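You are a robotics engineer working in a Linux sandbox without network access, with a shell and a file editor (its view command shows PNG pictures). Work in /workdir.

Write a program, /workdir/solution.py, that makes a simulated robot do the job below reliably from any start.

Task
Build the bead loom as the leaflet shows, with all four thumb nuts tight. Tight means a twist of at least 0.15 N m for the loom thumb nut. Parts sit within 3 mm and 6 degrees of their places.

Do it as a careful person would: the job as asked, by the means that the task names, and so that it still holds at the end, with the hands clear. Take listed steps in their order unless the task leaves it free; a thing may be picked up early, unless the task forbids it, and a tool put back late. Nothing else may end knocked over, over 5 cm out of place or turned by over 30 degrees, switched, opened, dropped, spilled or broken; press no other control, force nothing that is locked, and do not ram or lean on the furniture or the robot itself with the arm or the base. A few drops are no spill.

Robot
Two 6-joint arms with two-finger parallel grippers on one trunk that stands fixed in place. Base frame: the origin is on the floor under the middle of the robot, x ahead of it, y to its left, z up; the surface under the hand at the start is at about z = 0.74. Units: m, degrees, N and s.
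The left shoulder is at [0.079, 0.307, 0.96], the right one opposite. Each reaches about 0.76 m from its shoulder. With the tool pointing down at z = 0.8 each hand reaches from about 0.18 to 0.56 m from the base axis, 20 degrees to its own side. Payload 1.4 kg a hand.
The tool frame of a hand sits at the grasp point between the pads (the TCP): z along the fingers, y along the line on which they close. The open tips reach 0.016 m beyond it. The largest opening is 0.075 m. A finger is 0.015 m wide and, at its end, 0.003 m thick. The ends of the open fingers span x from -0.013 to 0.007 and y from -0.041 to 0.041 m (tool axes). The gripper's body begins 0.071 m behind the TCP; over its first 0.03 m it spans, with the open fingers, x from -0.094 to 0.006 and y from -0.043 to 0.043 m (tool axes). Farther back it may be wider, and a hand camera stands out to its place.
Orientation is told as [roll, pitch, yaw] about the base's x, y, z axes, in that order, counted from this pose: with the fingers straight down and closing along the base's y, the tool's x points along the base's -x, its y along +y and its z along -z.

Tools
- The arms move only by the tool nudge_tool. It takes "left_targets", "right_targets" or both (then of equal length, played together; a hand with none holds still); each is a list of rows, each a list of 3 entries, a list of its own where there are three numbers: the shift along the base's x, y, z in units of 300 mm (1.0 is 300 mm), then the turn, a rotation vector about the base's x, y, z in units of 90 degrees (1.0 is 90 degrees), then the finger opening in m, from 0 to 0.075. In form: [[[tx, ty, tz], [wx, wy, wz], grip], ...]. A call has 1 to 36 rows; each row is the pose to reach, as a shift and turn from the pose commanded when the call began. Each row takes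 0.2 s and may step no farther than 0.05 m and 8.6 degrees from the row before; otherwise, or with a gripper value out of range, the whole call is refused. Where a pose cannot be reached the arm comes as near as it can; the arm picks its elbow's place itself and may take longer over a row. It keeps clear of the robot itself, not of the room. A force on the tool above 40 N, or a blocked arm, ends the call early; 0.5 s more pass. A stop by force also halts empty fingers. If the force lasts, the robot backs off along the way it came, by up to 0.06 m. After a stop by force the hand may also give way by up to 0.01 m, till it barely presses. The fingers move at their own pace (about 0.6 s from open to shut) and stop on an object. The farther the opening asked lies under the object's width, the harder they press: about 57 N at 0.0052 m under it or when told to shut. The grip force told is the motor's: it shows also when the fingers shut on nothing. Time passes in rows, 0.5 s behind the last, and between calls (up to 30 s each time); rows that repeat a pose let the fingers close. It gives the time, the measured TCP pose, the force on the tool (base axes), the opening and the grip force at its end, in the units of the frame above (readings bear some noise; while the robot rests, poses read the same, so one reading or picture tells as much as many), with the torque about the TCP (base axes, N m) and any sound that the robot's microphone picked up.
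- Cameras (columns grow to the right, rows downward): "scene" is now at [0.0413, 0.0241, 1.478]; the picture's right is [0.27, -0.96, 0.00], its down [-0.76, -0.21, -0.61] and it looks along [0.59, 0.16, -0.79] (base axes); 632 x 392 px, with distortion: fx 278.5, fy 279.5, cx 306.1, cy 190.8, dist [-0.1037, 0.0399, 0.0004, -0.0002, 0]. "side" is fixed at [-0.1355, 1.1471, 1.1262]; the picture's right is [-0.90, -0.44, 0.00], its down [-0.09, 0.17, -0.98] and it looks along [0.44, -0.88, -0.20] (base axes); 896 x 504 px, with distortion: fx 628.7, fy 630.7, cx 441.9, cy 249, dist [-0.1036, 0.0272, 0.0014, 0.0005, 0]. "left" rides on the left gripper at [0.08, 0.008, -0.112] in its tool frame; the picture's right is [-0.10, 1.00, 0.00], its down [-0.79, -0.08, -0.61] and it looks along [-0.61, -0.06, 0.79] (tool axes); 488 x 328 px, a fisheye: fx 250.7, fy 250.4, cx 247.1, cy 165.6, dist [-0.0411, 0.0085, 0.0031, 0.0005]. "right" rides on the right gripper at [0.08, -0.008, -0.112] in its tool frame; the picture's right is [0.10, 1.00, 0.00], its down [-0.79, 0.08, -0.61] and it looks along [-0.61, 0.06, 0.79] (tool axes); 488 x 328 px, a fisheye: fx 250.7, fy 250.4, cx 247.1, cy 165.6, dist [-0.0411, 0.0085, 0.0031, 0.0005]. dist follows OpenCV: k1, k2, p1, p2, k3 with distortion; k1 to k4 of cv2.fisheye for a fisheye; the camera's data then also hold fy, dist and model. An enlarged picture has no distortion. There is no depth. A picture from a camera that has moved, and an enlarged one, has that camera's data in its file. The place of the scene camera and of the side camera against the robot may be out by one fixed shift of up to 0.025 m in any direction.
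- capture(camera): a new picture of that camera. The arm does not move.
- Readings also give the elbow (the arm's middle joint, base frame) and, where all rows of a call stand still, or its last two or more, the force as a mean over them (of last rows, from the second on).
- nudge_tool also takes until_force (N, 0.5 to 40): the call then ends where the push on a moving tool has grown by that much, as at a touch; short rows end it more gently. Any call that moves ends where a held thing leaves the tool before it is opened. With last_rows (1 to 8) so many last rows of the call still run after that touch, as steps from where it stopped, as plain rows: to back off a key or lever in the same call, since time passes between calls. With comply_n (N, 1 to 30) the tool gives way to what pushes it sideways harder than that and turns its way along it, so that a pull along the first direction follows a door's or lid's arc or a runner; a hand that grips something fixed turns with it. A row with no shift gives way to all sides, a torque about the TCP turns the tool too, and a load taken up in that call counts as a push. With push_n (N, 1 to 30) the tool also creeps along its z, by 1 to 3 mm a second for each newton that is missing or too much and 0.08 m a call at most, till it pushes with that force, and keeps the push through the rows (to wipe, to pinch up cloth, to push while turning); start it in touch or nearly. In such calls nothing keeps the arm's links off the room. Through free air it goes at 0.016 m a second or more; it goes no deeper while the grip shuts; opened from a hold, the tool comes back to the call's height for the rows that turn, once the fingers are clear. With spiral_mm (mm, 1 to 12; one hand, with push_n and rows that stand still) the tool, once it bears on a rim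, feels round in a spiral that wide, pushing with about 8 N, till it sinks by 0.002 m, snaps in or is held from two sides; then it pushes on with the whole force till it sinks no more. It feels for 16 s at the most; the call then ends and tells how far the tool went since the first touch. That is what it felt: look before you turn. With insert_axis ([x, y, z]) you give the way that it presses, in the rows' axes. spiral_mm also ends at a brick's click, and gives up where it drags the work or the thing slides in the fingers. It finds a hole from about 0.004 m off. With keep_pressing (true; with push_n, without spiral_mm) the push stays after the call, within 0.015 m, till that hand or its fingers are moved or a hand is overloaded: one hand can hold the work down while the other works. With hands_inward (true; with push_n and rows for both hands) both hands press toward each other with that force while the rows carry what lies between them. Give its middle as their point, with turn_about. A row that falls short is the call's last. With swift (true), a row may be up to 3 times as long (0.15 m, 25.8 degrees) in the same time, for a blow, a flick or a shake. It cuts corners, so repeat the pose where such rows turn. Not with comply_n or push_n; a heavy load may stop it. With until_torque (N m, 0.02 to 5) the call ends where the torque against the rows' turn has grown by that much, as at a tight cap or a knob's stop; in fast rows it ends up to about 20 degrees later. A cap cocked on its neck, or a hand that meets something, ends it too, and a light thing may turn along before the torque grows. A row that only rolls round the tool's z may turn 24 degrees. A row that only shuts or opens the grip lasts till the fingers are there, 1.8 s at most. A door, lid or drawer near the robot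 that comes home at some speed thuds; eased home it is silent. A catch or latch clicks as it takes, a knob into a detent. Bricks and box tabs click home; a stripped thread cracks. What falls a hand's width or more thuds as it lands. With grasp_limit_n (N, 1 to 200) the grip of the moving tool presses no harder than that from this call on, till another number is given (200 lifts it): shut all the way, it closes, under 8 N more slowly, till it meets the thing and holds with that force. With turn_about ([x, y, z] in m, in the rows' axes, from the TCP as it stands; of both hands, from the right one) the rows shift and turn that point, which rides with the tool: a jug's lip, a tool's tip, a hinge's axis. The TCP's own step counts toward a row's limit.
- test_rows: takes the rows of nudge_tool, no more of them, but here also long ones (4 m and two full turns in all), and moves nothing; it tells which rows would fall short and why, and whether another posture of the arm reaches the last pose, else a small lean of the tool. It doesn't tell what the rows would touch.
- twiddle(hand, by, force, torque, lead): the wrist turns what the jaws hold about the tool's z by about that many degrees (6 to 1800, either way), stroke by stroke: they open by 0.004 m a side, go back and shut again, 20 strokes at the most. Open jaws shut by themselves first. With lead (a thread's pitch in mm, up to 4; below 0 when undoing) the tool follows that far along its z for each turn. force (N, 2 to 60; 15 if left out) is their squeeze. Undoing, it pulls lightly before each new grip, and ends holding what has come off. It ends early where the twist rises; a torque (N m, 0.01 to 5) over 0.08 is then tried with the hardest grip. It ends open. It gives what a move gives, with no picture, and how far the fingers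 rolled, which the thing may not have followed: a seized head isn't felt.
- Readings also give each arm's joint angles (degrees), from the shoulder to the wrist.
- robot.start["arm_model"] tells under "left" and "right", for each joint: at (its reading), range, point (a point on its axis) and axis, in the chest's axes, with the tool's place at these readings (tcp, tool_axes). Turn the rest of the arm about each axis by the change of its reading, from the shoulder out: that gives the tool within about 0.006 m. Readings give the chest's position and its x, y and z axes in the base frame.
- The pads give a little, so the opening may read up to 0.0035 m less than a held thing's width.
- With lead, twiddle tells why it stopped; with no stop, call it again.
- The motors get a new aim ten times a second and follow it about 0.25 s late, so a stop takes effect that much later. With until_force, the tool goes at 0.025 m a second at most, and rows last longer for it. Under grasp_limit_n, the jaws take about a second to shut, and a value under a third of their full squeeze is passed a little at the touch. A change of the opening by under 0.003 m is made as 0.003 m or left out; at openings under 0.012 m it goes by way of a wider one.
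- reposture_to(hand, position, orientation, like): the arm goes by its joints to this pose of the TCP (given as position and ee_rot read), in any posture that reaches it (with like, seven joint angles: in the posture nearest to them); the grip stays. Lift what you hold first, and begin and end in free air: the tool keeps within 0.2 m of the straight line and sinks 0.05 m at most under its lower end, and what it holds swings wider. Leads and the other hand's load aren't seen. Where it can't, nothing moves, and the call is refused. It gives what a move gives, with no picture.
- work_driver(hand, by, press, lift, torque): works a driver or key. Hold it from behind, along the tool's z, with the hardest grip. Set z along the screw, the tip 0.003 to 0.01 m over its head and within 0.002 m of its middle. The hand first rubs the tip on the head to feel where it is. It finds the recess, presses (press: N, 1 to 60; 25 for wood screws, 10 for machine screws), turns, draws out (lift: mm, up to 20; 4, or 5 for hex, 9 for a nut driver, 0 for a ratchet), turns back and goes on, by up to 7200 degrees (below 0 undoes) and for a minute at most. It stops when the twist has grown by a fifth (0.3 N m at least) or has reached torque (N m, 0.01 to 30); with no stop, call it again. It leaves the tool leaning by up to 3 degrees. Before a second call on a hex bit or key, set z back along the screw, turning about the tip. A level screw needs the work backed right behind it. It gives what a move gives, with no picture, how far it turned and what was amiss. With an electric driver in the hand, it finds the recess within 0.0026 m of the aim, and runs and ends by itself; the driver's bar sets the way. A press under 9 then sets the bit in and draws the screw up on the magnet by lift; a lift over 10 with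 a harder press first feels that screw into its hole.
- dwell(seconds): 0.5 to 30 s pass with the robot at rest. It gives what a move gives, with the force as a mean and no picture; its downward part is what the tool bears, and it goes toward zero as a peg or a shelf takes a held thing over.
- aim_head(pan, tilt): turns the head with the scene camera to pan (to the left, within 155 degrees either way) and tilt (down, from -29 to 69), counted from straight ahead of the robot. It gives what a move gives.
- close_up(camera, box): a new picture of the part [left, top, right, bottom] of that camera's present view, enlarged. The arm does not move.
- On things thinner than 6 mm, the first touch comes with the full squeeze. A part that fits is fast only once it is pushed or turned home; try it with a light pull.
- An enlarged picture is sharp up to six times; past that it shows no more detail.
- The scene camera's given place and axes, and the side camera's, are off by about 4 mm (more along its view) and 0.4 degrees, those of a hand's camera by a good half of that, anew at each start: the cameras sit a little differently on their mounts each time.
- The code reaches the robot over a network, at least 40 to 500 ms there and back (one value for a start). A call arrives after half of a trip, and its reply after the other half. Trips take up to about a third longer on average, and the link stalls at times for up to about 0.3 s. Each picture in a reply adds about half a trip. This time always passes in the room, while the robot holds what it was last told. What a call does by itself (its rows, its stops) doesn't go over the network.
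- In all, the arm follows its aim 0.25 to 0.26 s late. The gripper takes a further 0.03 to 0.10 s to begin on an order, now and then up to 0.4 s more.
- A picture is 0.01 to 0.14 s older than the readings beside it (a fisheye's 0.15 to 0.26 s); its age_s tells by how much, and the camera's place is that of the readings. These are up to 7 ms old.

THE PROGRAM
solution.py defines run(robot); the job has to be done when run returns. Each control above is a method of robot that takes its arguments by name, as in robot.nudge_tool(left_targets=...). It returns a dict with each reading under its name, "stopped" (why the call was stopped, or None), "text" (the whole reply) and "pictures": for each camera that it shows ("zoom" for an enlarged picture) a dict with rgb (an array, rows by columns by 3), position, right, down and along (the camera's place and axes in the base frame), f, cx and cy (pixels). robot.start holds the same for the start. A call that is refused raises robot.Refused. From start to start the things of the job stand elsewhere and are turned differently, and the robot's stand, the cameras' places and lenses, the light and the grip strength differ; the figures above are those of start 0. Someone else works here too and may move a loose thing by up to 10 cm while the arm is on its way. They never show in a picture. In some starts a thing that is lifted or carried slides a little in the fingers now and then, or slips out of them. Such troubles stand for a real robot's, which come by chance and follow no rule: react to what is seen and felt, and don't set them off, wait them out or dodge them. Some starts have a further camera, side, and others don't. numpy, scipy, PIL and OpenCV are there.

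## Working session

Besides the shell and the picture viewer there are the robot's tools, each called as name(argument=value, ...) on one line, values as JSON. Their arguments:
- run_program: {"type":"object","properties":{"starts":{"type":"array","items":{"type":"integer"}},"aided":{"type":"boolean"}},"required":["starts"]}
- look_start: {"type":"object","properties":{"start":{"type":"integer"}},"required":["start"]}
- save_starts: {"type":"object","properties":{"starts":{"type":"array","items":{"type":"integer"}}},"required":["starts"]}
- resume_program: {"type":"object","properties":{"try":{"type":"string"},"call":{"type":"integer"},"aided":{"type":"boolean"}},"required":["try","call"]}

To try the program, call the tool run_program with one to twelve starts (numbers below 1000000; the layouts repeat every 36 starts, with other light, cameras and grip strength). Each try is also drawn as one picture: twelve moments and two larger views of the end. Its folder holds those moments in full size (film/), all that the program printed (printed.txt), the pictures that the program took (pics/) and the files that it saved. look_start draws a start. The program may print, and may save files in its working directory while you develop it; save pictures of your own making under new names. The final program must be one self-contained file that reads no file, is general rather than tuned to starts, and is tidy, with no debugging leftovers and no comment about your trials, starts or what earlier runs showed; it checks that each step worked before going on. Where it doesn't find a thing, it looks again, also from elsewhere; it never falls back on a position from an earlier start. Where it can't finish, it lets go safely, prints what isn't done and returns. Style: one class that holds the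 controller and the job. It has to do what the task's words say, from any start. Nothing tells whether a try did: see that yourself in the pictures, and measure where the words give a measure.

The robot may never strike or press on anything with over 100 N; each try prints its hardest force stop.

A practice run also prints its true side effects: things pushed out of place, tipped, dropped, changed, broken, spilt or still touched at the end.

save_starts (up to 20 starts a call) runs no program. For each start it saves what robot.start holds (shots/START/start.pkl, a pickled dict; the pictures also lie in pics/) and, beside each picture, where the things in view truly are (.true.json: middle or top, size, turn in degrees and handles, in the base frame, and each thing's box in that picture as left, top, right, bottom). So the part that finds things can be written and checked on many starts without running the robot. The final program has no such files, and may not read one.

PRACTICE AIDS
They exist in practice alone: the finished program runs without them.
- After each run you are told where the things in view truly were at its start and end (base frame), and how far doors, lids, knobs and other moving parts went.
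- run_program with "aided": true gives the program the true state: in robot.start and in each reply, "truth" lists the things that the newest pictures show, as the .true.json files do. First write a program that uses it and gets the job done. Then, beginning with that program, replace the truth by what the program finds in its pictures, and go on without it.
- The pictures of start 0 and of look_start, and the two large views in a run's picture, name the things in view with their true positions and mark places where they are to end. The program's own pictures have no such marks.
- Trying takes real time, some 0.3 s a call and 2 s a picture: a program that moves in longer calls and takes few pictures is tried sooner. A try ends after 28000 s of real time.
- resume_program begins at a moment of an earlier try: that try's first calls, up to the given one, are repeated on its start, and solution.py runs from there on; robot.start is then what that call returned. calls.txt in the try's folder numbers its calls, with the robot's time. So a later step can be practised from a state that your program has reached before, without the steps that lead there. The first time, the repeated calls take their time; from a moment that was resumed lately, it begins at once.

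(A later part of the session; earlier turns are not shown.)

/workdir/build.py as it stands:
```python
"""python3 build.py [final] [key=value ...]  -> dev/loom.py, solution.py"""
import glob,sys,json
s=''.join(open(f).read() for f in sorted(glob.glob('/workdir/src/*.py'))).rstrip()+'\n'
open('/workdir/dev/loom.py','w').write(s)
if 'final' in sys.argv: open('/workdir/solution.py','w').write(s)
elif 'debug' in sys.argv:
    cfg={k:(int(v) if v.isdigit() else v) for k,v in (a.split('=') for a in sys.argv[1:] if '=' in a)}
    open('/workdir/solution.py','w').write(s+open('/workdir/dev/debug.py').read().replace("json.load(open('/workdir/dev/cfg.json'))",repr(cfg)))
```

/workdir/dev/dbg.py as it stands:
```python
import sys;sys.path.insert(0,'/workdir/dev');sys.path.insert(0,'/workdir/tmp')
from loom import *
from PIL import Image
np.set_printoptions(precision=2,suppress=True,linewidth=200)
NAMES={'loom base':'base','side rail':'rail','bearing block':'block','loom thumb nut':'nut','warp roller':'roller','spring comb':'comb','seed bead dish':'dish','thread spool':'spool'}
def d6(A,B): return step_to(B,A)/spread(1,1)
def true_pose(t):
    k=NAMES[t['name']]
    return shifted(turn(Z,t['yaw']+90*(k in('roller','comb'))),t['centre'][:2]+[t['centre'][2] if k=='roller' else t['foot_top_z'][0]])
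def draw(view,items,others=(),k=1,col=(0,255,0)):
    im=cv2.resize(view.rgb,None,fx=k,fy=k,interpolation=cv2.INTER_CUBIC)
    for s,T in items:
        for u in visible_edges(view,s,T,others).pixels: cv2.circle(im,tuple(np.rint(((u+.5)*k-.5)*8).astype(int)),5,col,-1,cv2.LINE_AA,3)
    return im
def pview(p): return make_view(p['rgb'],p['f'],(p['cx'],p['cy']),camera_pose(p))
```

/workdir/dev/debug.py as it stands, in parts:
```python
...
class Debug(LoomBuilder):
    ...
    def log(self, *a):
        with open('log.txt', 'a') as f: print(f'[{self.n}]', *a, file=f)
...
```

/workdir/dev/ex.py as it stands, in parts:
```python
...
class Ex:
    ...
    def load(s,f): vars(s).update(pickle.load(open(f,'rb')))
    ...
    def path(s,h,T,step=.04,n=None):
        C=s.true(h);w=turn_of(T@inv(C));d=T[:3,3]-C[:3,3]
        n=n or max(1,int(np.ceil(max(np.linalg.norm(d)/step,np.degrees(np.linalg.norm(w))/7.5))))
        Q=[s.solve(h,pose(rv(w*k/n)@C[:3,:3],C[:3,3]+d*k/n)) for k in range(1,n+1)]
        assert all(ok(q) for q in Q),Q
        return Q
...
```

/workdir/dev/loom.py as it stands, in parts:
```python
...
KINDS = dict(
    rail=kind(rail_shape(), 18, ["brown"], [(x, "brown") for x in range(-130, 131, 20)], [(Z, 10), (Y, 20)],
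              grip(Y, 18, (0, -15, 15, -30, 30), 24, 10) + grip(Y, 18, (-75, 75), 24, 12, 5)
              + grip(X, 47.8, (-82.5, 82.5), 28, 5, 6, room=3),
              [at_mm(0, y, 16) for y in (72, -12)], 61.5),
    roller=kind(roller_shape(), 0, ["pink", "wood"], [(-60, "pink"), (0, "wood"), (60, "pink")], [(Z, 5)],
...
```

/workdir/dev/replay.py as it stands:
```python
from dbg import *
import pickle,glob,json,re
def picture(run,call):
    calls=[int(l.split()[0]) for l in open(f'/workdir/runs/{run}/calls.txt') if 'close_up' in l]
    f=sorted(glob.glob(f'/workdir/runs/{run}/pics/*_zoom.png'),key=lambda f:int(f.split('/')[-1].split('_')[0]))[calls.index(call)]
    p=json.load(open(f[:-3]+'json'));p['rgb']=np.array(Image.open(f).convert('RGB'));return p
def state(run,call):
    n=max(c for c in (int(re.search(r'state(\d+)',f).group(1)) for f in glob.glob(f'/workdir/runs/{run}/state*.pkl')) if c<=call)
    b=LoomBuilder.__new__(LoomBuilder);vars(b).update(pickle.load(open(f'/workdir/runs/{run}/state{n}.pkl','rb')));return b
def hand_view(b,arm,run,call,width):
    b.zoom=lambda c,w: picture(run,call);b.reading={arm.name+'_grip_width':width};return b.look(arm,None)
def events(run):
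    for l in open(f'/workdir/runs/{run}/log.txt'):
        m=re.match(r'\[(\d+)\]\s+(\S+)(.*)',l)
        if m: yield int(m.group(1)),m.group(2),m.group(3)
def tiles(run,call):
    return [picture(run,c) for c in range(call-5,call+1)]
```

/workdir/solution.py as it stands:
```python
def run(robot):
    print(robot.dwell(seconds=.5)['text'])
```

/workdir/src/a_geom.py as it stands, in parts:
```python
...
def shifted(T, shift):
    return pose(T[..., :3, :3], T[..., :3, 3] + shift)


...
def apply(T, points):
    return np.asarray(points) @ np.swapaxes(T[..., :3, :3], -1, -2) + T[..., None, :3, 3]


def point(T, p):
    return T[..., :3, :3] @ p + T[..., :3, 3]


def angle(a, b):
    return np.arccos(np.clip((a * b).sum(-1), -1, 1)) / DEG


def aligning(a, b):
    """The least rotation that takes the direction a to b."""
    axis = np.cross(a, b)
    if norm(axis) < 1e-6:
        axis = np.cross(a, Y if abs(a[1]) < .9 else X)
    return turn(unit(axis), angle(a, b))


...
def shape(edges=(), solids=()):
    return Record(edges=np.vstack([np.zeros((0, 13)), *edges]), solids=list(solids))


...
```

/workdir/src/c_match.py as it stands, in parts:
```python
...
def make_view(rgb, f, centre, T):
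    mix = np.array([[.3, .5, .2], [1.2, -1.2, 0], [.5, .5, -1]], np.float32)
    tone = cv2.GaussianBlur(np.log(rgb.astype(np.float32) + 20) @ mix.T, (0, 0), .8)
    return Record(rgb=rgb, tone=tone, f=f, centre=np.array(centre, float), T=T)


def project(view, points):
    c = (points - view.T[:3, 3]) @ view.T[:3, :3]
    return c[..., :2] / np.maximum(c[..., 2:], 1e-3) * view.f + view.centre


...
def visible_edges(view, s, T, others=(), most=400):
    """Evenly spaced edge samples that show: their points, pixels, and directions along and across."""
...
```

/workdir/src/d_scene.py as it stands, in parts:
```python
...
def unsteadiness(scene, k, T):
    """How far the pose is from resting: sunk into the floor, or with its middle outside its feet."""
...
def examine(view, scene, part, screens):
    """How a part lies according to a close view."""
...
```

```bash
cd /workdir; cat src/e_plan.py
```

```text
# ----------------------------------------------------------------------------------------- arms
# Joint angles: shoulder yaw, shoulder pitch, elbow, wrist pitch, wrist swing, roll. An arm is a
# record with its side, its calibration (error), and a local correction from the last look (drift).

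DOWN = np.diag([-1., 1, -1, 1])
UPPER_ARM, FOREARM, WRIST, TOOL = .264, np.array([.245, 0, .06]), .0741, np.array([.044, 0, .1662])
JOINT_LIMITS = np.array([[-100, 100], [-80, 110], [33, 165], [-84, 84], [-84, 84], [-113, 113]])
JOINT_FRICTION = np.array([.13, .42, .21, .23, .18, .17])
PLINTH_FRONT, PLINTH_TOP = .157, .843  # the plate on which the arms stand
HAND_BALLS = np.array([(80, 0, -112, 33), (-56, 0, -60, 73), (-44, 0, -173, 42)]) * MM  # what has to keep off it


def shoulder(side):
    return np.array([.06, .3 * side, .96])


def forward(side, q):
    yaw, pitch, elbow, wrist, swing, roll = np.moveaxis(q, -1, 0)
    T = pose(position=shoulder(side)) @ turn(Z, yaw) @ at_mm(20, 0, 0) @ turn(Y, pitch) @ pose(position=Z * UPPER_ARM)
    T = T @ turn(Y, elbow - 90) @ pose(position=FOREARM) @ turn(Y, wrist - 90) @ pose(position=-Z * WRIST)
    return T @ turn(X, swing) @ turn(Z, roll) @ DOWN @ pose(position=TOOL)


def inverse(side, T, least_bend=0):
    """The joint angles for tool poses; the tool falls short where the elbow would have to be straighter."""
    w = point(T, -TOOL) - shoulder(side)
    yaw = np.arctan2(w[..., 1], w[..., 0])
    M = turn(Z, -yaw / DEG) @ T @ DOWN
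    lean = np.arctan2(M[..., 0, 2], M[..., 2, 2])
    out, up = np.hypot(w[..., 0], w[..., 1]) - .02 + WRIST * np.sin(lean), w[..., 2] + WRIST * np.cos(lean)
    lower = norm(FOREARM)
    cosine = (out ** 2 + up ** 2 - UPPER_ARM ** 2 - lower ** 2) / (2 * UPPER_ARM * lower)
    bend = np.arccos(np.clip(cosine, -1, np.cos(least_bend * DEG)))
    pitch = np.arctan2(out, up) - np.arctan2(lower * np.sin(bend), UPPER_ARM + lower * np.cos(bend))
    elbow = bend + np.arctan2(FOREARM[2], FOREARM[0])
    swing, roll = -np.arcsin(np.clip(M[..., 1, 2], -1, 1)), np.arctan2(M[..., 1, 0], M[..., 1, 1])
    return np.stack([yaw, pitch, elbow, lean + np.pi - pitch - elbow, swing, roll], -1) / DEG


def calibrated(side, q, error):
    return shifted(forward(side, q + error[:6]), error[6:9] * MM)


def tool_at(arm, q):
    """Where the tool truly is at these readings."""
    return arm.drift @ calibrated(arm.side, q, arm.error)


def joints_for(arm, T):
    """The readings at which the tool truly is at T."""
    q = inverse(arm.side, shifted(inv(arm.drift) @ T, -arm.error[6:9] * MM), least_bend=17)
    return q - arm.error[:6]


def strain(q):
    """A cost that grows toward the joints' limits and the plinth, and is infinite beyond them."""
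    balls = apply(forward(1, q), HAND_BALLS[:, :3])
    gaps = norm(np.maximum(balls[..., ::2] - [PLINTH_FRONT, PLINTH_TOP], 0), axis=-1) - HAND_BALLS[:, 3]
    margin = np.concatenate([np.minimum(q - JOINT_LIMITS[:, 0], JOINT_LIMITS[:, 1] - q) / 18, gaps / .02], -1)
    return np.where(margin.min(-1) < 0, np.inf, (np.clip(1 - margin, 0, 1) ** 2).sum(-1))


def calibrate(arm):
    """Fits the joints' offsets and the arm's place to all its sightings."""
    q, seen, roots = (np.array(column) for column in zip(*arm.sightings))
    usual = np.array([1.2, 1.2, 1.2, 4, 4, 4, 15, 15, 10])

    def misfit(error):
        T = calibrated(arm.side, q, error)
        turns = Rotation.from_matrix(seen[:, :3, :3] @ np.swapaxes(T[:, :3, :3], 1, 2)).as_rotvec()
        steps = np.c_[seen[:, :3, 3] - T[:, :3, 3], turns]
        return np.r_[error / usual, (roots @ steps[..., None]).ravel()]

    arm.error = least_squares(misfit, arm.error, loss="soft_l1", x_scale=usual).x


def sighting(q, T, information):
    """A look's verdict on the tool's pose, weighted by what it showed and by what the model leaves out."""
    values, vectors = np.linalg.eigh(information * np.outer(spread(1, .3), spread(1, .3)))
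    values = np.maximum(values, 0)
    return q, T, np.sqrt(values / (1 + values))[:, None] * vectors.T / spread(1, .3)


# ------------------------------------------------------------------------------------- planning

CELL = .002
GRID = np.stack(np.meshgrid(np.arange(.1, 1, CELL), np.arange(-.8, .8, CELL), [BOARD_TOP], indexing="ij"), -1)[:, :, 0]
MARGINS = ((1, np.inf), (2, 1.5), (3, .5), (5, .2))  # cells to keep around obstacles, and the cost of not doing so
DETOUR = 3.
STUD_OPENING, NUT_OPENING = .03, .032


def cells_of(points):
    index = np.rint((points[..., :2] - GRID[0, 0, :2]) / CELL).astype(int)
    return np.clip(index[..., 0], 0, GRID.shape[0] - 1), np.clip(index[..., 1], 0, GRID.shape[1] - 1)


def paint(heights, solids):
    """Raises the height map to the tops of the solids."""
    for body in solids:
        rows, columns = cells_of(np.array([body.points.min(0), body.points.max(0)]))
        window = np.s_[rows[0]:rows[1] + 1, columns[0]:columns[1] + 1]
        slope = np.where(np.abs(body.planes[:, 2]) < 1e-6, 1e-6, body.planes[:, 2])
        z = -(GRID[window][..., :2] @ body.planes[:, :2].T + body.planes[:, 3]) / slope
        top, bottom = z[..., slope > 0].min(-1), z[..., slope < 0].max(-1)
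        heights[window] = np.maximum(heights[window], np.where(top >= bottom, top, 0))


def obstacles(scene, without=None):
    """The height of all that stands on the table, plain and with each of the margins around it."""
    heights = np.where(scene.cloth, TABLE_TOP + .04, TABLE_TOP).astype(np.float32)
    heights[inside_board(scene.board, GRID) > -MM] = BOARD_TOP
    heights[GRID[..., 0] < PLINTH_FRONT] = PLINTH_TOP
    heights[GRID[..., 1] < scene.board[1, 3] - BOARD_LENGTH / 2 - .17] = 2
    paint(heights, solids_of(scene, without)[len(BOARD.solids):])
    if scene.leaflet is not None:
        paint(heights, placed(shape(solids=[solid([(x, y, z) for x in (-212, 212) for y, z in
                                                   ((0, 0), (150, 260), (250, 0))])]), scene.leaflet).solids)
    return Record(heights=heights, widened=[widened(heights, cells) for cells, _ in MARGINS])


def crowding(around, points):
    """The cost of each set of points for being near obstacles."""
    cells, z = cells_of(points), points[..., 2] - .8 * MM
    cost = np.zeros(points.shape[:-2])
    for heights, (_, penalty) in zip(around.widened, MARGINS):
        cost += np.where((z < heights[cells]).any(-1), penalty, 0)
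    return cost


def way_out(tools, rise):
    """From grasps: up between the neighbours, then back along the fingers."""
    closing = tools[..., :3, 1]
    raised = shifted(tools, rise * unit(Z - closing * closing[..., 2:]))
    return [tools, raised, shifted(raised, -.035 * tools[..., :3, 2])]


def pose_costs(arm, way):
    """The cost of tool poses for their slant and for the strain on the arm along their way."""
    slant, askew = angle(way[0][:, :3, 2], -Z), np.abs(90 - angle(way[0][:, :3, 1], Z))
    cost = np.where((slant < 66) & (askew < 42), .6 * (slant / 45) ** 2 + .3 * (askew / 30) ** 2, np.inf)
    i = np.flatnonzero(np.isfinite(cost))
    cost[i] += np.max([strain(joints_for(arm, tools[i])) for tools in way], axis=0, initial=0)
    for T in arm.mishaps:
        apart = ((way[0][i, :3] - T[:3]) ** 2 / [.4, .4, .4, .03 ** 2]).sum((1, 2))
        cost[i] += 1.5 * np.exp(-apart)
    return cost


def way_crowding(around, way, openings):
    return np.max([crowding(around, apply(tools, hand_points(openings))) for tools in way], axis=0)


def best_grasps(arm, k, T, around, way_from, rooms, among=None):
    """For each of the kind's grasps, the best of the part's same-looking poses to use it on.

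    rooms lists how far the fingers stand open, as shares of the grasp's usual room, with a cost for each.
    """
    g = k.grasps
    among = np.arange(len(g.tools)) if among is None else among
    poses = T @ k.same
    way = way_from((poses[:, None] @ g.tools[among]).reshape(-1, 4, 4))
    reach = pose_costs(arm, way).reshape(len(poses), len(among))
    best = Record(costs=np.full(len(g.tools), np.inf), poses=np.zeros_like(g.tools), openings=g.widths.copy())
    for turns in np.argsort(reach, axis=0):
        for share, extra in rooms:
            least = reach[turns, np.arange(len(among))] + extra
            j = np.flatnonzero(least < best.costs[among])
            if len(j):
                i, openings = among[j], np.minimum(g.widths[among[j]] + 2 * share * g.rooms[among[j]], .075)
                costs = least[j] + way_crowding(around, [tools[turns[j] * len(among) + j] for tools in way[:2]], openings)
                better = costs < best.costs[i]
                i = i[better]
                best.costs[i], best.poses[i], best.openings[i] = costs[better], poses[turns[j][better]], openings[better]
    return best


def rise_for(scene, k, T):
    """How far a part has to go straight up to come free."""
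    points = apply(inv(scene.base) @ T, k.shape.edges[::5, :3])
    on_loom = (np.abs(points[:, :2].mean(0)) < [.15, .092]).all()
    return max(.02, .083 - points[:, 2].min()) if on_loom else .02


def pick_options(arm, scene, k, T, around, among=None):
    rise = rise_for(scene, k, T)
    return best_grasps(arm, k, T, around, lambda tools: way_out(tools, rise), ((1, 0), (.55, .5)), among)


def rough_picks(arm, scene, k, T, around, picks):
    """Adds grasps that meet a small part askew, so that it has to turn into line as the fingers close."""
    middle, across_part = point(T, k.middle), np.flatnonzero(k.grasps.widths < .03)
    for yaw in (0, -15, 15, -30, 30) if k.round_about is not Z else (0,):
        for roll in (0, -15, 15, -30, 30):
            nudge = turn(Z, yaw) @ turn(T[:3, 0] if k.round_about is not Z else unit(np.cross(T[:3, 2] + MM, Z)), roll)
            turned = shifted(nudge @ shifted(T, -middle), middle)
            other = best_grasps(arm, k, turned, around, lambda tools: way_out(tools, .02), ((1.2, 0), (.85, .5)),
                                across_part if abs(yaw) > 20 or roll else None)
            costs = other.costs + 1 + (yaw / 20) ** 2 + (roll / 18) ** 2
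            better = costs < picks.costs
            picks.costs[better], picks.poses[better] = costs[better], other.poses[better]
            picks.openings[better] = other.openings[better]


def place_options(arm, scene, k, place, around):
    """The grasps with which a part can be put in that place. A strong slant blurs what the camera sees of it."""
    lift = scene.base[:3, 2] * (k.entry + .006)
    seats = best_grasps(arm, k, scene.base @ k.places[place], around, lambda tools: [tools, shifted(tools, lift)], ((.6, 0),))
    seats.costs += (angle((seats.poses @ k.grasps.tools)[:, :3, 2], -Z) / 38) ** 4
    return seats


def set_down_attitudes(k, rest, i):
    """Poses in which grasp i can leave the part in that rest at height zero, each with a cost."""
    up, tolerance = rest
    G, seen = k.grasps.tools[i], set()
    for u in k.same[:, :3, :3] @ up:
        key = tuple(np.round(u @ G[:3, :3], 2))
        if abs(key[1]) < .1 and key[2] < -.1 and key not in seen:
            seen.add(key)
            for lean in np.unique(-np.sign(key[0]) * tolerance * np.array([0, .5, 1])):
                T = aligning(u, Z) @ turn(G[:3, 1], lean)
                T = shifted(T, -point(T, k.middle) * [1, 1, 0] - Z * apply(T, k.shape.edges[:, :3])[:, 2].min())
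                if apply(T @ G, hand_points(k.grasps.widths[i]))[:, 2].min() > 1.2 * MM:
                    yield T, abs(lean) / 20 + .6 * (angle((T @ G)[:3, 2], -Z) / 45) ** 2


def righted(k, T, up):
    """The pose in which a part comes to rest when it is let go at a slight lean."""
    ups, points = (T @ k.same)[:, :3, :3] @ up, apply(T, k.shape.edges[:, :3])
    foot = points[points[:, 2].argmin()]
    return shifted(aligning(ups[ups[:, 2].argmax()], Z) @ shifted(T, -foot), foot)


def free_room(scene, around, keep_clear):
    """How far each cell is from anything but bare board, or anything but bare table beside the board."""
    local = np.abs(apply(inv(scene.board), GRID.reshape(-1, 3))).reshape(GRID.shape)
    beside = scene.table & (local[..., 0] < BOARD_LENGTH / 2 + .11) & (local[..., 1] < BOARD_WIDTH / 2 + .02)
    levels = (np.abs(around.heights - BOARD_TOP) < 1e-4, beside & (around.heights < TABLE_TOP + 1e-4))
    return sum(cv2.distanceTransform((level & ~keep_clear).astype(np.uint8), cv2.DIST_L2, 3) for level in levels) * CELL


def set_downs(arm, k, picks, rest, around, room, most):
    """The best few moves that leave the part in that rest on a free spot, unlike each other."""
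    g = k.grasps
    ways = sorted(((picks.costs[i] + g.costs[i] + cost, i, T) for i in np.flatnonzero(np.isfinite(picks.costs))
                   for T, cost in set_down_attitudes(k, rest, i)), key=lambda way: way[0])[:6]
    spots = np.dstack([GRID[..., :2], around.heights])[::10, ::10][room[::10, ::10] > .016]
    out = norm((spots - shoulder(arm.side))[:, :2], axis=1)
    spots, out = spots[(out > .25) & (out < .56)], out[(out > .25) & (out < .56)]
    yaws, options = turn(Z, np.arange(0, 360, 15)), []
    for cost, i, T in ways:
        goals = shifted((yaws @ T)[:, None], spots).reshape(-1, 4, 4)
        outline = k.shape.edges[::max(1, len(k.shape.edges) // 40), :3]
        free = room[cells_of(apply(goals, outline))].min(1)
        costs = cost + np.tile(((out - .39) / .15) ** 2, len(yaws)) + np.clip(1 - free / .035, 0, 1) * 1.5
        costs, goals = costs[free > .007], goals[free > .007]
        way = way_out(goals @ g.tools[i], .02)
        costs += pose_costs(arm, way) - .6 * (angle((T @ g.tools[i])[:3, 2], -Z) / 45) ** 2
        j = np.argsort(costs)[:300]
        costs = costs[j] + way_crowding(around, [way[0][j]], g.widths[i] + 2 * g.rooms[i])
        options += [(c, i, goal) for c, goal in zip(costs, goals[j]) if np.isfinite(c)]
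    moves = []
    for cost, i, goal in sorted(options, key=lambda option: option[0]):
        if all(norm(step_to(goal @ g.tools[i], other.goal @ g.tools[other.grasp]) / spread(90, 40)) > 1 for other in moves):
            moves.append(Record(arm=arm, grasp=i, start=picks.poses[i], opening=picks.openings[i], goal=goal,
                                end=righted(k, goal, rest[0]), place=None, cost=cost))
        if len(moves) == most:
            break
    return moves


def plan_move(arms, scene, part, places, keep_clear, detours=3):
    """The next move that takes the part toward one of the places: there, or to a spot on the way."""
    k, around = KINDS[part.kind], obstacles(scene, part)
    seats = {(arm.name, place): place_options(arm, scene, k, place, around) for arm in arms for place in places}
    room = free_room(scene, around, keep_clear)

    def search(T, left, may_stay):
        moves = [Record(cost=np.inf)]
        picks = {arm.name: pick_options(arm, scene, k, T, around) for arm in arms}
        for arm in arms:
            pick = picks[arm.name]
            for place in places:
                seat = seats[arm.name, place]
                costs = pick.costs + seat.costs + k.grasps.costs
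                i = costs.argmin()
                moves.append(Record(arm=arm, grasp=i, start=pick.poses[i], opening=pick.openings[i],
                                    goal=seat.poses[i], place=place, cost=costs[i]))
        now = rest_of(k, T)
        if left == detours > 0 and k.size < .03 and min(pick.costs.min() for pick in picks.values()) > 3:
            for arm in arms:
                rough_picks(arm, scene, k, T, around, picks[arm.name])
        for rest in range(now + may_stay):
            if left and min(move.cost for move in moves) > (DETOUR + 1.5) * (rest + 1) + 1:
                ways = [move for arm in arms for move in set_downs(arm, k, picks[arm.name], k.rests[rest], around, room, 3)]
                for move in sorted(ways, key=lambda way: way.cost)[:4 if rest == 0 else 2]:
                    move.cost += DETOUR + search(move.end, left - 1, rest == 0 and rest < now).cost
                    moves.append(move)
        return min(moves, key=lambda move: move.cost)

    return search(part.T, detours, True)


def footprint(s, poses, margin):
    """The cells within margin of the ground that a shape covers on a straight way through these poses."""
    cells = np.stack(cells_of(apply(np.array(poses), s.edges[:, :3]).reshape(-1, 3))[::-1], -1)
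    mask = cv2.fillConvexPoly(np.zeros(GRID.shape[:2], np.uint8), cv2.convexHull(cells.astype(np.int32)), 1)
    return widened(mask, round(margin / CELL)) > 0


def loom_zone(base):
    """Where nothing should be set down: close to the loom or behind it."""
    return footprint(BASE, [base, shifted(base, .3 * X)], .025)


def farthest_reach(base):
    """How far the nearer arm has to reach for the hardest place, counted as for a nut."""
    places = apply(base, np.c_[STUDS + [PEG, RING], np.zeros(6)] * MM)
    out = np.min([norm((places - shoulder(side))[:, :2], axis=1) for side in (-1, 1)], axis=0)
    return max(out[:4].max(), out[4:].max() - .035)


def plan_base(scene):
    """Where the base has to go for all its places to be in reach, its way there, and the parts in that way."""
    rim = scene.board[0, 3] - BOARD_WIDTH / 2
    heading = turn(Z, 90 * np.sign(scene.base[1, 0]))
    loose = [(part, cells_of(apply(part.T, KINDS[part.kind].shape.edges[::3, :3])))
             for part in scene.parts if part.place is None]
    options = []
    for x in np.arange(.435, .49, .01):
        for y in np.arange(-.06, .061, .01):
            goal = shifted(heading, [x, y, BOARD_TOP])
            if farthest_reach(goal) < .523:
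                sweep = footprint(BASE, [scene.base, goal], .01) & ~footprint(BASE, [scene.base], .004)
                sweep |= footprint(BASE, [goal], .014)
                in_way = [part for part, cells in loose if sweep[cells].any()]
                overhang = max(rim - apply(goal, np.c_[STUDS, np.zeros(4)] * MM)[:, 0].min(), rim + .04 - x, 0)
                cost = (max(farthest_reach(goal) - .49, 0) / .02) ** 2 + (overhang / .01) ** 2
                cost += sum(1 + 25 * KINDS[part.kind].size for part in in_way) + 3 * norm(step_to(scene.base, goal)[:3])
                options.append(Record(goal=goal, sweep=sweep, in_way=in_way, cost=cost))
    return min(options, key=lambda option: option.cost)


def plan_aside(arms, scene, part, shift):
    """The move that takes a part out of the base's way, to a spot from which it can go on later."""
    k, around = KINDS[part.kind], obstacles(scene, part)
    keep_clear = widened(shift.sweep.astype(np.uint8), 5).astype(bool) | loom_zone(shift.goal)
    room, now = free_room(scene, around, keep_clear), rest_of(k, part.T)
    moves = [Record(cost=np.inf)]
    for arm in arms:
        picks = pick_options(arm, scene, k, part.T, around)
        if picks.costs.min() > 3 and k.size < .03:
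            rough_picks(arm, scene, k, part.T, around, picks)
        for rest in range(now + 1):
            for move in set_downs(arm, k, picks, k.rests[rest], around, room, 2):
                there = Record(**{**vars(part), "T": move.end})
                later = Record(**{**vars(scene), "base": shift.goal, "parts": [p for p in scene.parts if p is not part]})
                onward = plan_move(arms, later, there, range(len(k.places)), keep_clear, 0).cost
                move.cost += min(onward, DETOUR + 4) + DETOUR * rest
                moves.append(move)
    return min(moves, key=lambda move: move.cost)


def over_stud(base, stud, height, depth, yaws, tilt):
    """Tool poses that close on a stud's axis at that height, with the tips depth beyond it (mm)."""
    centre = point(base, np.r_[stud, height] * MM)
    return shifted(turn(Z, yaws) @ turn(Y, -tilt) @ DOWN, centre) @ pose(position=Z * depth * MM - FINGERTIP)


def plan_handles(arms, scene, goal):
    """For each arm, the grasp on one of the two nearer studs by which it carries the base."""
    def where(stud):
        return point(scene.base, np.r_[stud, 0] * MM)

    pair = min((STUDS[:2], STUDS[2:]), key=lambda studs: where(np.mean(studs, axis=0))[0])
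    around, grasps = obstacles(scene), []
    square = np.arctan(-scene.base[0, 0] / scene.base[1, 0]) / DEG
    for arm in arms:
        stud = max(pair, key=lambda stud: arm.side * where(stud)[1])
        yaws = square - arm.side * np.arange(-10, 41, 10)
        tools = np.vstack([over_stud(scene.base, stud, height, depth, yaws, tilt)
                           for height, depth in ((50, 10), (68, 6), (74, 4)) for tilt in range(0, 61, 5)])
        way, later = way_out(tools, .03), way_out(goal @ inv(scene.base) @ tools, .03)
        costs = pose_costs(arm, way + later) + way_crowding(around, way[:1], STUD_OPENING) + 20 * tools[:, 2, 3]
        grasps.append(tools[costs.argmin()] if np.isfinite(costs.min()) else None)
    return grasps


def lifted_base(T, hands, base):
    """A pose of the base, raised and tipped up behind so that its feet clear the board's rim though it sags."""
    between = point(T @ inv(base), hands)
    tipped = turn(Y, -40 * (T[0, 3] - between[0])) @ shifted(T, -between)
    return shifted(tipped, between + .013 * Z)


def plan_strokes(arms, scene, nut):
    """The arm and the longest clockwise run of tool poses in which its fingers can turn the nut."""
    around, yaws = obstacles(scene, nut), np.arange(180, -181, -5)
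    options = []
    for arm in arms:
        for tilt in range(0, 41, 5):
            tools = over_stud(scene.base, STUDS[nut.place], 74.5 + tilt / 20, 6, yaws, tilt)
            costs = pose_costs(arm, way_out(tools, .015)[:2]) + way_crowding(around, [tools], NUT_OPENING)
            free = np.r_[False, np.isfinite(costs) & (joints_for(arm, tools)[:, 2] > 38), False]
            for first, last in np.flatnonzero(np.diff(free)).reshape(-1, 2):
                spare = max(0, last - first - 37) // 2
                run = np.s_[first + spare:last - spare]
                options.append((40 / len(tools[run]) * 4 + costs[run].mean(), arm, tools[run]))
    return min(options, key=lambda option: option[0], default=(0, None, ()))[1:]


def spaced(side, stops, shift=.042, degrees=7.2):
    """Rows of joint angles that lead through the stops in steps no longer than these."""
    rows = []
    for a, b in zip(stops, stops[1:]):
        T = forward(side, np.linspace(a, b, 13))
        turns = Rotation.from_matrix(T[1:, :3, :3] @ np.swapaxes(T[:-1, :3, :3], 1, 2)).magnitude() / DEG
        longest = max(norm(np.diff(T[:, :3, 3], axis=0), axis=1).max() / shift, turns.max() / degrees)
        rows += list(np.linspace(a, b, int(12 * longest) + 2)[1:])
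    return np.array(rows)


def straight(start, goal, shift):
    """Poses on the straight way to goal, at most that shift apart."""
    step = step_to(start, goal)
    n = int(max(norm(step[:3]) / shift, norm(step[3:]) / DEG / 6)) + 1
    return np.array([moved(start, step * (i + 1) / n) for i in range(n)])


def raised(arm, T, points, level, pull):
    """Joint angles that lift the points to that level, nearer to the shoulder by pull or as far as needed."""
    lift = level - apply(T, points)[:, 2].min()
    inward = unit((shoulder(arm.side) - T[:3, 3]) * [1, 1, 0])
    if lift <= 0:
        return joints_for(arm, T)
    q = joints_for(arm, shifted(T, Z * lift + np.outer(pull + np.arange(0, .2, .01), inward)))
    return np.clip(q[np.argmax(q[:, 2] > 38)], *JOINT_LIMITS.T)


def route(arm, around, q, goal, points):
    """Stops on a way to the goal on which the points, given in the tool's frame, stay well above everything."""
    options = []
    for pull in (0, .05, .1):
        for level in np.arange(.85, 1, .03):
            stops = [q, *[raised(arm, T, points, level, pull) for T in (tool_at(arm, q), goal)], joints_for(arm, goal)]
            way = apply(tool_at(arm, np.vstack([q, spaced(arm.side, stops, .01, 3)])), points)
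            gaps = (way[..., 2] - around.widened[-1][cells_of(way)]).min(1)
            wanted = np.min([gaps[end] - .002 + .4 * norm(way - way[end], axis=-1).min(1) for end in (0, -1)], axis=0)
            options.append(((np.minimum(wanted, .02) - gaps).max(), stops))
            if options[-1][0] <= 0:
                return stops
    return min(options, key=lambda option: option[0])[1]
```

```bash
cd /workdir; cat dev/debug.py; cat tmp/r8.py; cat tmp/r3.py; cat tmp/ed1.py
```

```text
# ============================================================ DEV ONLY
import sys, pickle, time, os, traceback, json
from PIL import Image
np.set_printoptions(precision=1, suppress=True, linewidth=200)
_cfg = json.load(open('/workdir/dev/cfg.json'))
_fits = []
_fit = fit
def fit(views, s, expected, deviation, others=(), start=None, scatter=4.):
    r = _fit(views, s, expected, deviation, others, start, scatter)
    if hasattr(views[0], 'q'):
        _fits.append((Record(**vars(views[0])), s, expected, others, r))
    return r
def _draw(view, items, im=None, col=(0, 255, 0)):
    im = view.rgb.copy() if im is None else im
    for s, T, others in items:
        for u in visible_edges(view, s, T, others).pixels:
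            cv2.circle(im, tuple(int(v) for v in np.rint(u * 8)), 5, col, -1, cv2.LINE_AA, 3)
    return im
def _d(A, B): return step_to(A, B) / spread(1, 1)
_sits = sits
def sits(k, T, goal):
    r = _sits(k, T, goal)
    with open('log.txt', 'a') as f: print('[0]   sits', r, (point(T, k.middle) - point(goal, k.middle)) * 1000, _d(closest_same(k, goal, T), T)[3:], file=f)
    return r
class Done(BaseException): pass
class Debug(LoomBuilder):
    n = 0; steps = 0; last = None
    def log(self, *a):
        with open('log.txt', 'a') as f: print(f'[{self.n}]', *a, file=f)
    def call(self, control, **kw):
        before = self.reading
        r = super().call(control, **kw); self.n += 1
        if control == 'nudge_tool':
            for a in self.arms:
                rows = kw.get(a.name + '_targets')
                if rows:
                    with open('motion.txt', 'a') as f: print(self.n, a.side, int(bool(r['stopped']) or 'push_n' in kw), int(a.load is not None), len(rows), *np.round(np.r_[rows[-1][0], rows[-1][1]], 6).tolist(), *r[a.name + '_position'], *r[a.name + '_ee_rot'], *r[a.name + '_wrist_force'], file=f)
        if r.get('truth'): self.truth = r['truth']
        if r.get('stopped'): self.log('  stop', {k: v for k, v in kw.items() if 'targets' not in k}, r['stopped'][:60])
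        if 'spiral_mm' in kw: self.log('  spiral', [l for l in r['text'].split('\n') if not l.startswith(('left_', 'right_', 'chest', 'head', 't:'))])
        return r
    def shot(self, tag, first):
        if not _fits: return ''
        groups = {}
        for f in _fits: groups.setdefault(id(f[1]), []).append(f)
        out = []; im = self.last[1] if self.last and self.last[0] == self.n else None
        for fs in groups.values():
            v, s, e, o, r = max(fs, key=lambda f: f[4].gain)
            im = _draw(v, [(s, r.T, o)], im, (0, 255, 0) if tag == 'world' else (255, 0, 0))
            out.append(f's{r.score:.2f} n{r.count:.0f} {_d(e, r.T)}')
        self.last = (self.n, im); Image.fromarray(im).save(f'v{self.n:04d}.jpg', quality=90); _fits.clear()
        self.log('  ' + tag, *out)
    def take_bearings(self, arm, view, *a, **k):
        self.shot('held', 0); ok = super().take_bearings(arm, view, *a, **k); self.shot('world', 0); return ok
    def find_near(self, *a):
        try: return super().find_near(*a)
        finally: self.shot('near', 0)
    def study_load(self, arm, s):
        try: super().study_load(arm, s)
        finally: self.shot('held', 0)
    def find_mount(self, arm):
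        super().find_mount(arm); self.shot('mount', 0)
    def calibrate_arm(self, arm):
        super().calibrate_arm(arm); self.log('error', arm.name, arm.error)
    def settle(self, arm, goal, *a, **k):
        n = self.n; super().settle(arm, goal, *a, **k); self.log('  settle', self.n - n, _d(goal, self.tool(arm)))
    def feel(self, arm, goal, *a):
        left = super().feel(arm, goal, *a)
        self.log('  feel', f'{left*1000:.1f}', _d(goal, self.tool(arm)), self.reading[arm.name + '_wrist_force']); return left
    def grip(self, arms, opening, **k):
        super().grip(arms, opening, **k)
        if opening == 0: self.log('  shut', [self.width(a) for a in arms])
    def play(self, paths, **k):
        r = super().play(paths, **k)
        f = sys._getframe(1)
        if f.f_code.co_name == 'seat':
            L = f.f_locals; a = paths[0][0]; d = (L['height']() - L['entry']) * 1000
            self.log('  dip', L['i'], 'in' if d < -2.2 else 'ON', f'{d:.1f}', ((point(self.tool(a) @ a.load.T, L['k'].middle) - point(L['goal'], L['k'].middle)) * 1000)[:2], self.reading[a.name + '_wrist_force'])
        if 'until_torque' in k:
            a = paths[0][0]; self.log('  stroke', k['until_torque'], int(np.abs(paths[0][1] - self.joints(a)).sum(1).argmin()), '/', len(paths[0][1]), self.reading[a.name + '_moment'], self.reading[a.name + '_wrist_force'])
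        return r
    def carry(self, part, move):
        if np.isfinite(move.cost):
            k = KINDS[part.kind]; T = move.start @ k.grasps.tools[move.grasp]; G = move.goal @ k.grasps.tools[move.grasp]
            self.log('CARRY', part.kind, part.T[:3, 3] * 1000, '->', move.place if move.place is not None else move.goal[:3, 3] * 1000, move.arm.name,
                     f'cost {move.cost:.1f} tilt {angle(T[:3,2],-Z):.0f} grasp', k.grasps.tools[move.grasp][:3, 3] * 1000, 'q', joints_for(move.arm, T).round(), joints_for(move.arm, G).round())
        super().carry(part, move)
    def bring_base(self):
        self.log('BASE', self.scene.base[:3, 3] * 1000); super().bring_base()
    def tighten(self, nut):
        self.log('TIGHTEN', nut.place); super().tighten(nut)
    def zoom(self, camera, window):
        p = super().zoom(camera, window)
        if camera == 'scene': self.pics = (getattr(self, 'pics', []) + [p])[-6:]
        return p
    def survey(self):
        if self.steps and getattr(self, 'resumed', False): self.resumed = False; return
        old = list(self.scene.parts) if self.scene else []
        super().survey(); S = self.scene; v = overhead_view(self.pics, S.head, S.middle)
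        Image.fromarray(_draw(v, [(BASE, S.base, solids_of(S)[len(BOARD.solids) + len(BASE.solids):])] + [(KINDS[p.kind].shape, p.T, solids_of(S, p)) for p in S.parts])).save(f's{self.n:04d}.jpg', quality=88)
        self.log('SURVEY t', round(self.reading['t']), len(S.parts), 'base', S.base[:3, 3] * 1000, (Rotation.from_matrix(S.base[:3, :3]).as_euler('xyz', degrees=True)),
                 'gone', [(p.kind, p.place) for p in old if not any(p is q for q in S.parts)],
                 'new', [f'{p.kind}{p.T[:3,3]*1000}m{p.merit:.2f}' for p in S.parts if old and not any(p is q for q in old)])
        self.steps += 1
        pickle.dump({k: v for k, v in vars(self).items() if k not in ('robot', 'reading', 'pics', 'last')}, open(f'state{self.n}.pkl', 'wb'))
        if self.steps > _cfg.get('steps', 99) or self.undone() and self.undone()[0][0] == _cfg.get('until') or self.troubles >= _cfg.get('troubles', 99): raise Done()
    troubles = 0
    def advance(self):
        try: super().advance()
        except Exception as e:
            self.troubles += 1
            self.log('SETBACK', repr(e)[:200])
            if not isinstance(e, RuntimeError): self.log(traceback.format_exc())
            raise
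def run(robot):
    if robot.start.get('pictures') and robot.start['t'] == 0: d = Debug(robot)
    else:
        d = Debug.__new__(Debug); vars(d).update(pickle.load(open(_cfg['state'], 'rb')))
        d.robot, d.reading, d.resumed, d.steps, d.troubles = robot, robot.start, True, 1, 0
        if 'left_position' not in d.reading: d.reading = robot.dwell(seconds=.5); d.n += 1
    try: d.build()
    except Done: pass
    import resource; d.log('END', resource.getrusage(0).ru_maxrss // 1024, 'MB', round(time.process_time()), 's cpu')
import sys;sys.path.insert(0,'dev')
from dbg import *
import pickle,time
truth={'24/3:697':1,'24/3:795':2};n=0;t=time.time()
for D in pickle.load(open(sys.argv[1],'rb')):
    v=make_view(D.rgb,D.f,D.centre,D.T);k=KINDS[D.kind];S=D.scene;p=D.part;name=D.name[1:].replace('_start','/')
    T0=p.T;f=examine(v,S,p,D.screens);d=apart(k,f.T,T0);r0=rest_of(k,T0);n+=1;msg=''
    if D.kind=='nut' and f.score>.3 and (r0 or n%3==0):
        for up,_ in (k.rests[0],k.rests[3]):
            T=aligning(up,Z);T=shifted(T,point(f.T,k.middle)-point(T,k.middle));T=shifted(T,Z*(apply(f.T,k.shape.edges[:,:3])[:,2].min()-apply(T,k.shape.edges[:,:3])[:,2].min()))
            p.T=T;g=examine(v,S,p,D.screens)
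            if apart(k,g.T,f.T)[1]>12: msg+=' from %d -> %d (%.0f)'%(rest_of(k,T),rest_of(k,g.T),apart(k,g.T,f.T)[1])
    if d[1]>6 or d[0]>.005 or msg: print(name,D.kind,r0,'->',rest_of(k,f.T),'s%.2f %.0fmm %.0fdeg'%(f.score,d[0]*1000,d[1]),msg,flush=True)
print(n,time.time()-t)
"""collect near views into a pickle"""
import sys;sys.path.insert(0,'dev')
from replay import *
out=[]
for run in sorted(d[5:] for t in sys.argv[2].split(',') for d in glob.glob(f'runs/{t}_start*')):
    for c,w,rest in list(events(run)):
        if w=='CARRY': carry=rest
        if w!='near' or carry.split()[0] not in ('nut','dish','spool','block'): continue
        try: b=state(run,c)
        except Exception: continue
        kind_=carry.split()[0];pos=np.array(re.search(r'\[(.*?)\]',carry).group(1).split(),float)/1000
        parts=[p for p in b.scene.parts if p.kind==kind_ and norm(p.T[:3,3]-pos)<.001]
        if not parts or kind_=='block' and np.random.rand()<.6: continue
        arm=b.arms[' right ' in carry];arm.drift=np.eye(4)
        v=hand_view(b,arm,run,c,{'nut':.035,'dish':.058,'spool':.044,'block':.032}[kind_])
        if not b.take_bearings(arm,v,scene_shape(b.scene)): continue
        S=Record(**{n:getattr(b.scene,n) for n in('board','base','parts')})
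        out.append(Record(name=f'{run}:{c}',kind=kind_,rgb=v.rgb,f=v.f,centre=v.centre,T=v.T,scene=S,part=parts[0],screens=b.screens(arm,v)))
pickle.dump(out,open(sys.argv[1],'wb'));print(len(out))
import re
def sub(f,a,b):
    s=open(f).read(); assert s.count(a)==1,(f,a,s.count(a)); open(f,'w').write(s.replace(a,b))
def between(f,a,b,new):
    s=open(f).read(); i=s.index(a); j=s.index(b,i); open(f,'w').write(s[:i]+new+s[j:])
F,E,B,D,A,C='src/f_robot.py','src/e_plan.py','src/b_parts.py','src/d_scene.py','src/a_geom.py','src/c_match.py'
```

```bash
cd /workdir; export OMP_NUM_THREADS=1 OPENBLAS_NUM_THREADS=1; python3 build.py; cat dev/dbg.py | head -30; cat > tmp/r9.py <<'E'
"""dump all candidates of examine with their components"""
import sys;sys.path.insert(0,'dev')
from dbg import *
import pickle,time,loom
out=[]
def uneven2(view, s, T, middle, size):
    centre, half = project(view, middle), int(1.2 * size * view.f / norm(middle - view.T[:3, 3])) + 3
    tone = cv2.getRectSubPix(view.tone, (2 * half + 1,) * 2, centre.tolist())
    looks = np.dstack([tone, np.log(np.hypot(*np.gradient(tone, axis=(0, 1))).sum(-1) + .01) / 5])
    edges, overall = visible_edges(view, s, T), np.cov(looks.reshape(-1, 4).T)
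    strokes = np.rint((edges.pixels[:, None] - centre + half + edges.along[:, None] * [[-3], [3]]) * 8).astype(np.int32)
    res=[]
    for thickness in (1,2):
        total=0
        blank = cv2.polylines(np.ones(tone.shape[:2], np.uint8), strokes, False, 0, thickness, shift=3)
        areas = cv2.connectedComponents(blank, connectivity=4)[1]
        if thickness == 1:
            areas = areas[tuple(distance_transform_edt(areas == 0, return_distances=False, return_indices=True))]
        for area in np.unique(areas):
            own = looks[areas == area] - looks[areas == area].mean(0)
            scatter = (own.T @ own + 6 * overall) / (len(own) + 6) + np.eye(4) * .015 ** 2
            total += len(own) * np.linalg.slogdet(scatter)[1]
        res.append(total/areas.size)
    return np.array(res)
cands=[]
_fr=loom.fit_resting
def fr(*a,**k):
    r=_fr(*a,**k);cands.append(r);return r
loom.fit_resting=fr
_id=loom.identify
def idn(view, scene, k, middle, yaw, others, reach, agreement, favourite=None):
    cands.clear();r=_id(view, scene, k, middle, yaw, others, reach, agreement, favourite);cands.insert(0,favourite);idn.middle=middle;return r
loom.identify=idn
for D in pickle.load(open(sys.argv[1],'rb')):
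    if D.kind=='block': continue
    v=make_view(D.rgb,D.f,D.centre,D.T);k=KINDS[D.kind];S=D.scene;p=D.part;name=D.name[1:].replace('_start','/')
    T0=p.T
    def one(tag):
        f=loom.examine(v,S,p,D.screens)
        u0=uneven2(v,k.shape,cands[0].T,idn.middle,k.size)
        out.append(dict(name=name,tag=tag,kind=D.kind,T0=T0,P=p.T,c=[dict(T=c.T,score=c.score,gain=c.gain,count=c.count,u=u0-uneven2(v,k.shape,c.T,idn.middle,k.size),st=unsteadiness(S,k,c.T),merit=c.merit) for c in cands]))
        return f
    f=one('own')
    if D.kind=='nut' and f.score>.3:
        for j in (0,3):
            T=aligning(k.rests[j][0],Z)
            if angle(T[:3,2],T0[:3,2])<10: continue
            T=shifted(T,point(T0,k.middle)-point(T,k.middle));T=shifted(T,Z*(apply(T0,k.shape.edges[:,:3])[:,2].min()-apply(T,k.shape.edges[:,:3])[:,2].min()))
            p.T=T;one('from%d'%j)
pickle.dump(out,open(sys.argv[2],'wb'));print(len(out))
E
(python3 tmp/r9.py tmp/nearA.pkl tmp/cA.pkl & python3 tmp/r9.py tmp/nearB.pkl tmp/cB.pkl; wait)
```

```text
import sys;sys.path.insert(0,'/workdir/dev');sys.path.insert(0,'/workdir/tmp')
from loom import *
from PIL import Image
np.set_printoptions(precision=2,suppress=True,linewidth=200)
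NAMES={'loom base':'base','side rail':'rail','bearing block':'block','loom thumb nut':'nut','warp roller':'roller','spring comb':'comb','seed bead dish':'dish','thread spool':'spool'}
def d6(A,B): return step_to(B,A)/spread(1,1)
def true_pose(t):
    k=NAMES[t['name']]
    return shifted(turn(Z,t['yaw']+90*(k in('roller','comb'))),t['centre'][:2]+[t['centre'][2] if k=='roller' else t['foot_top_z'][0]])
def draw(view,items,others=(),k=1,col=(0,255,0)):
    im=cv2.resize(view.rgb,None,fx=k,fy=k,interpolation=cv2.INTER_CUBIC)
    for s,T in items:
        for u in visible_edges(view,s,T,others).pixels: cv2.circle(im,tuple(np.rint(((u+.5)*k-.5)*8).astype(int)),5,col,-1,cv2.LINE_AA,3)
    return im
def pview(p): return make_view(p['rgb'],p['f'],(p['cx'],p['cy']),camera_pose(p))
121
118
```

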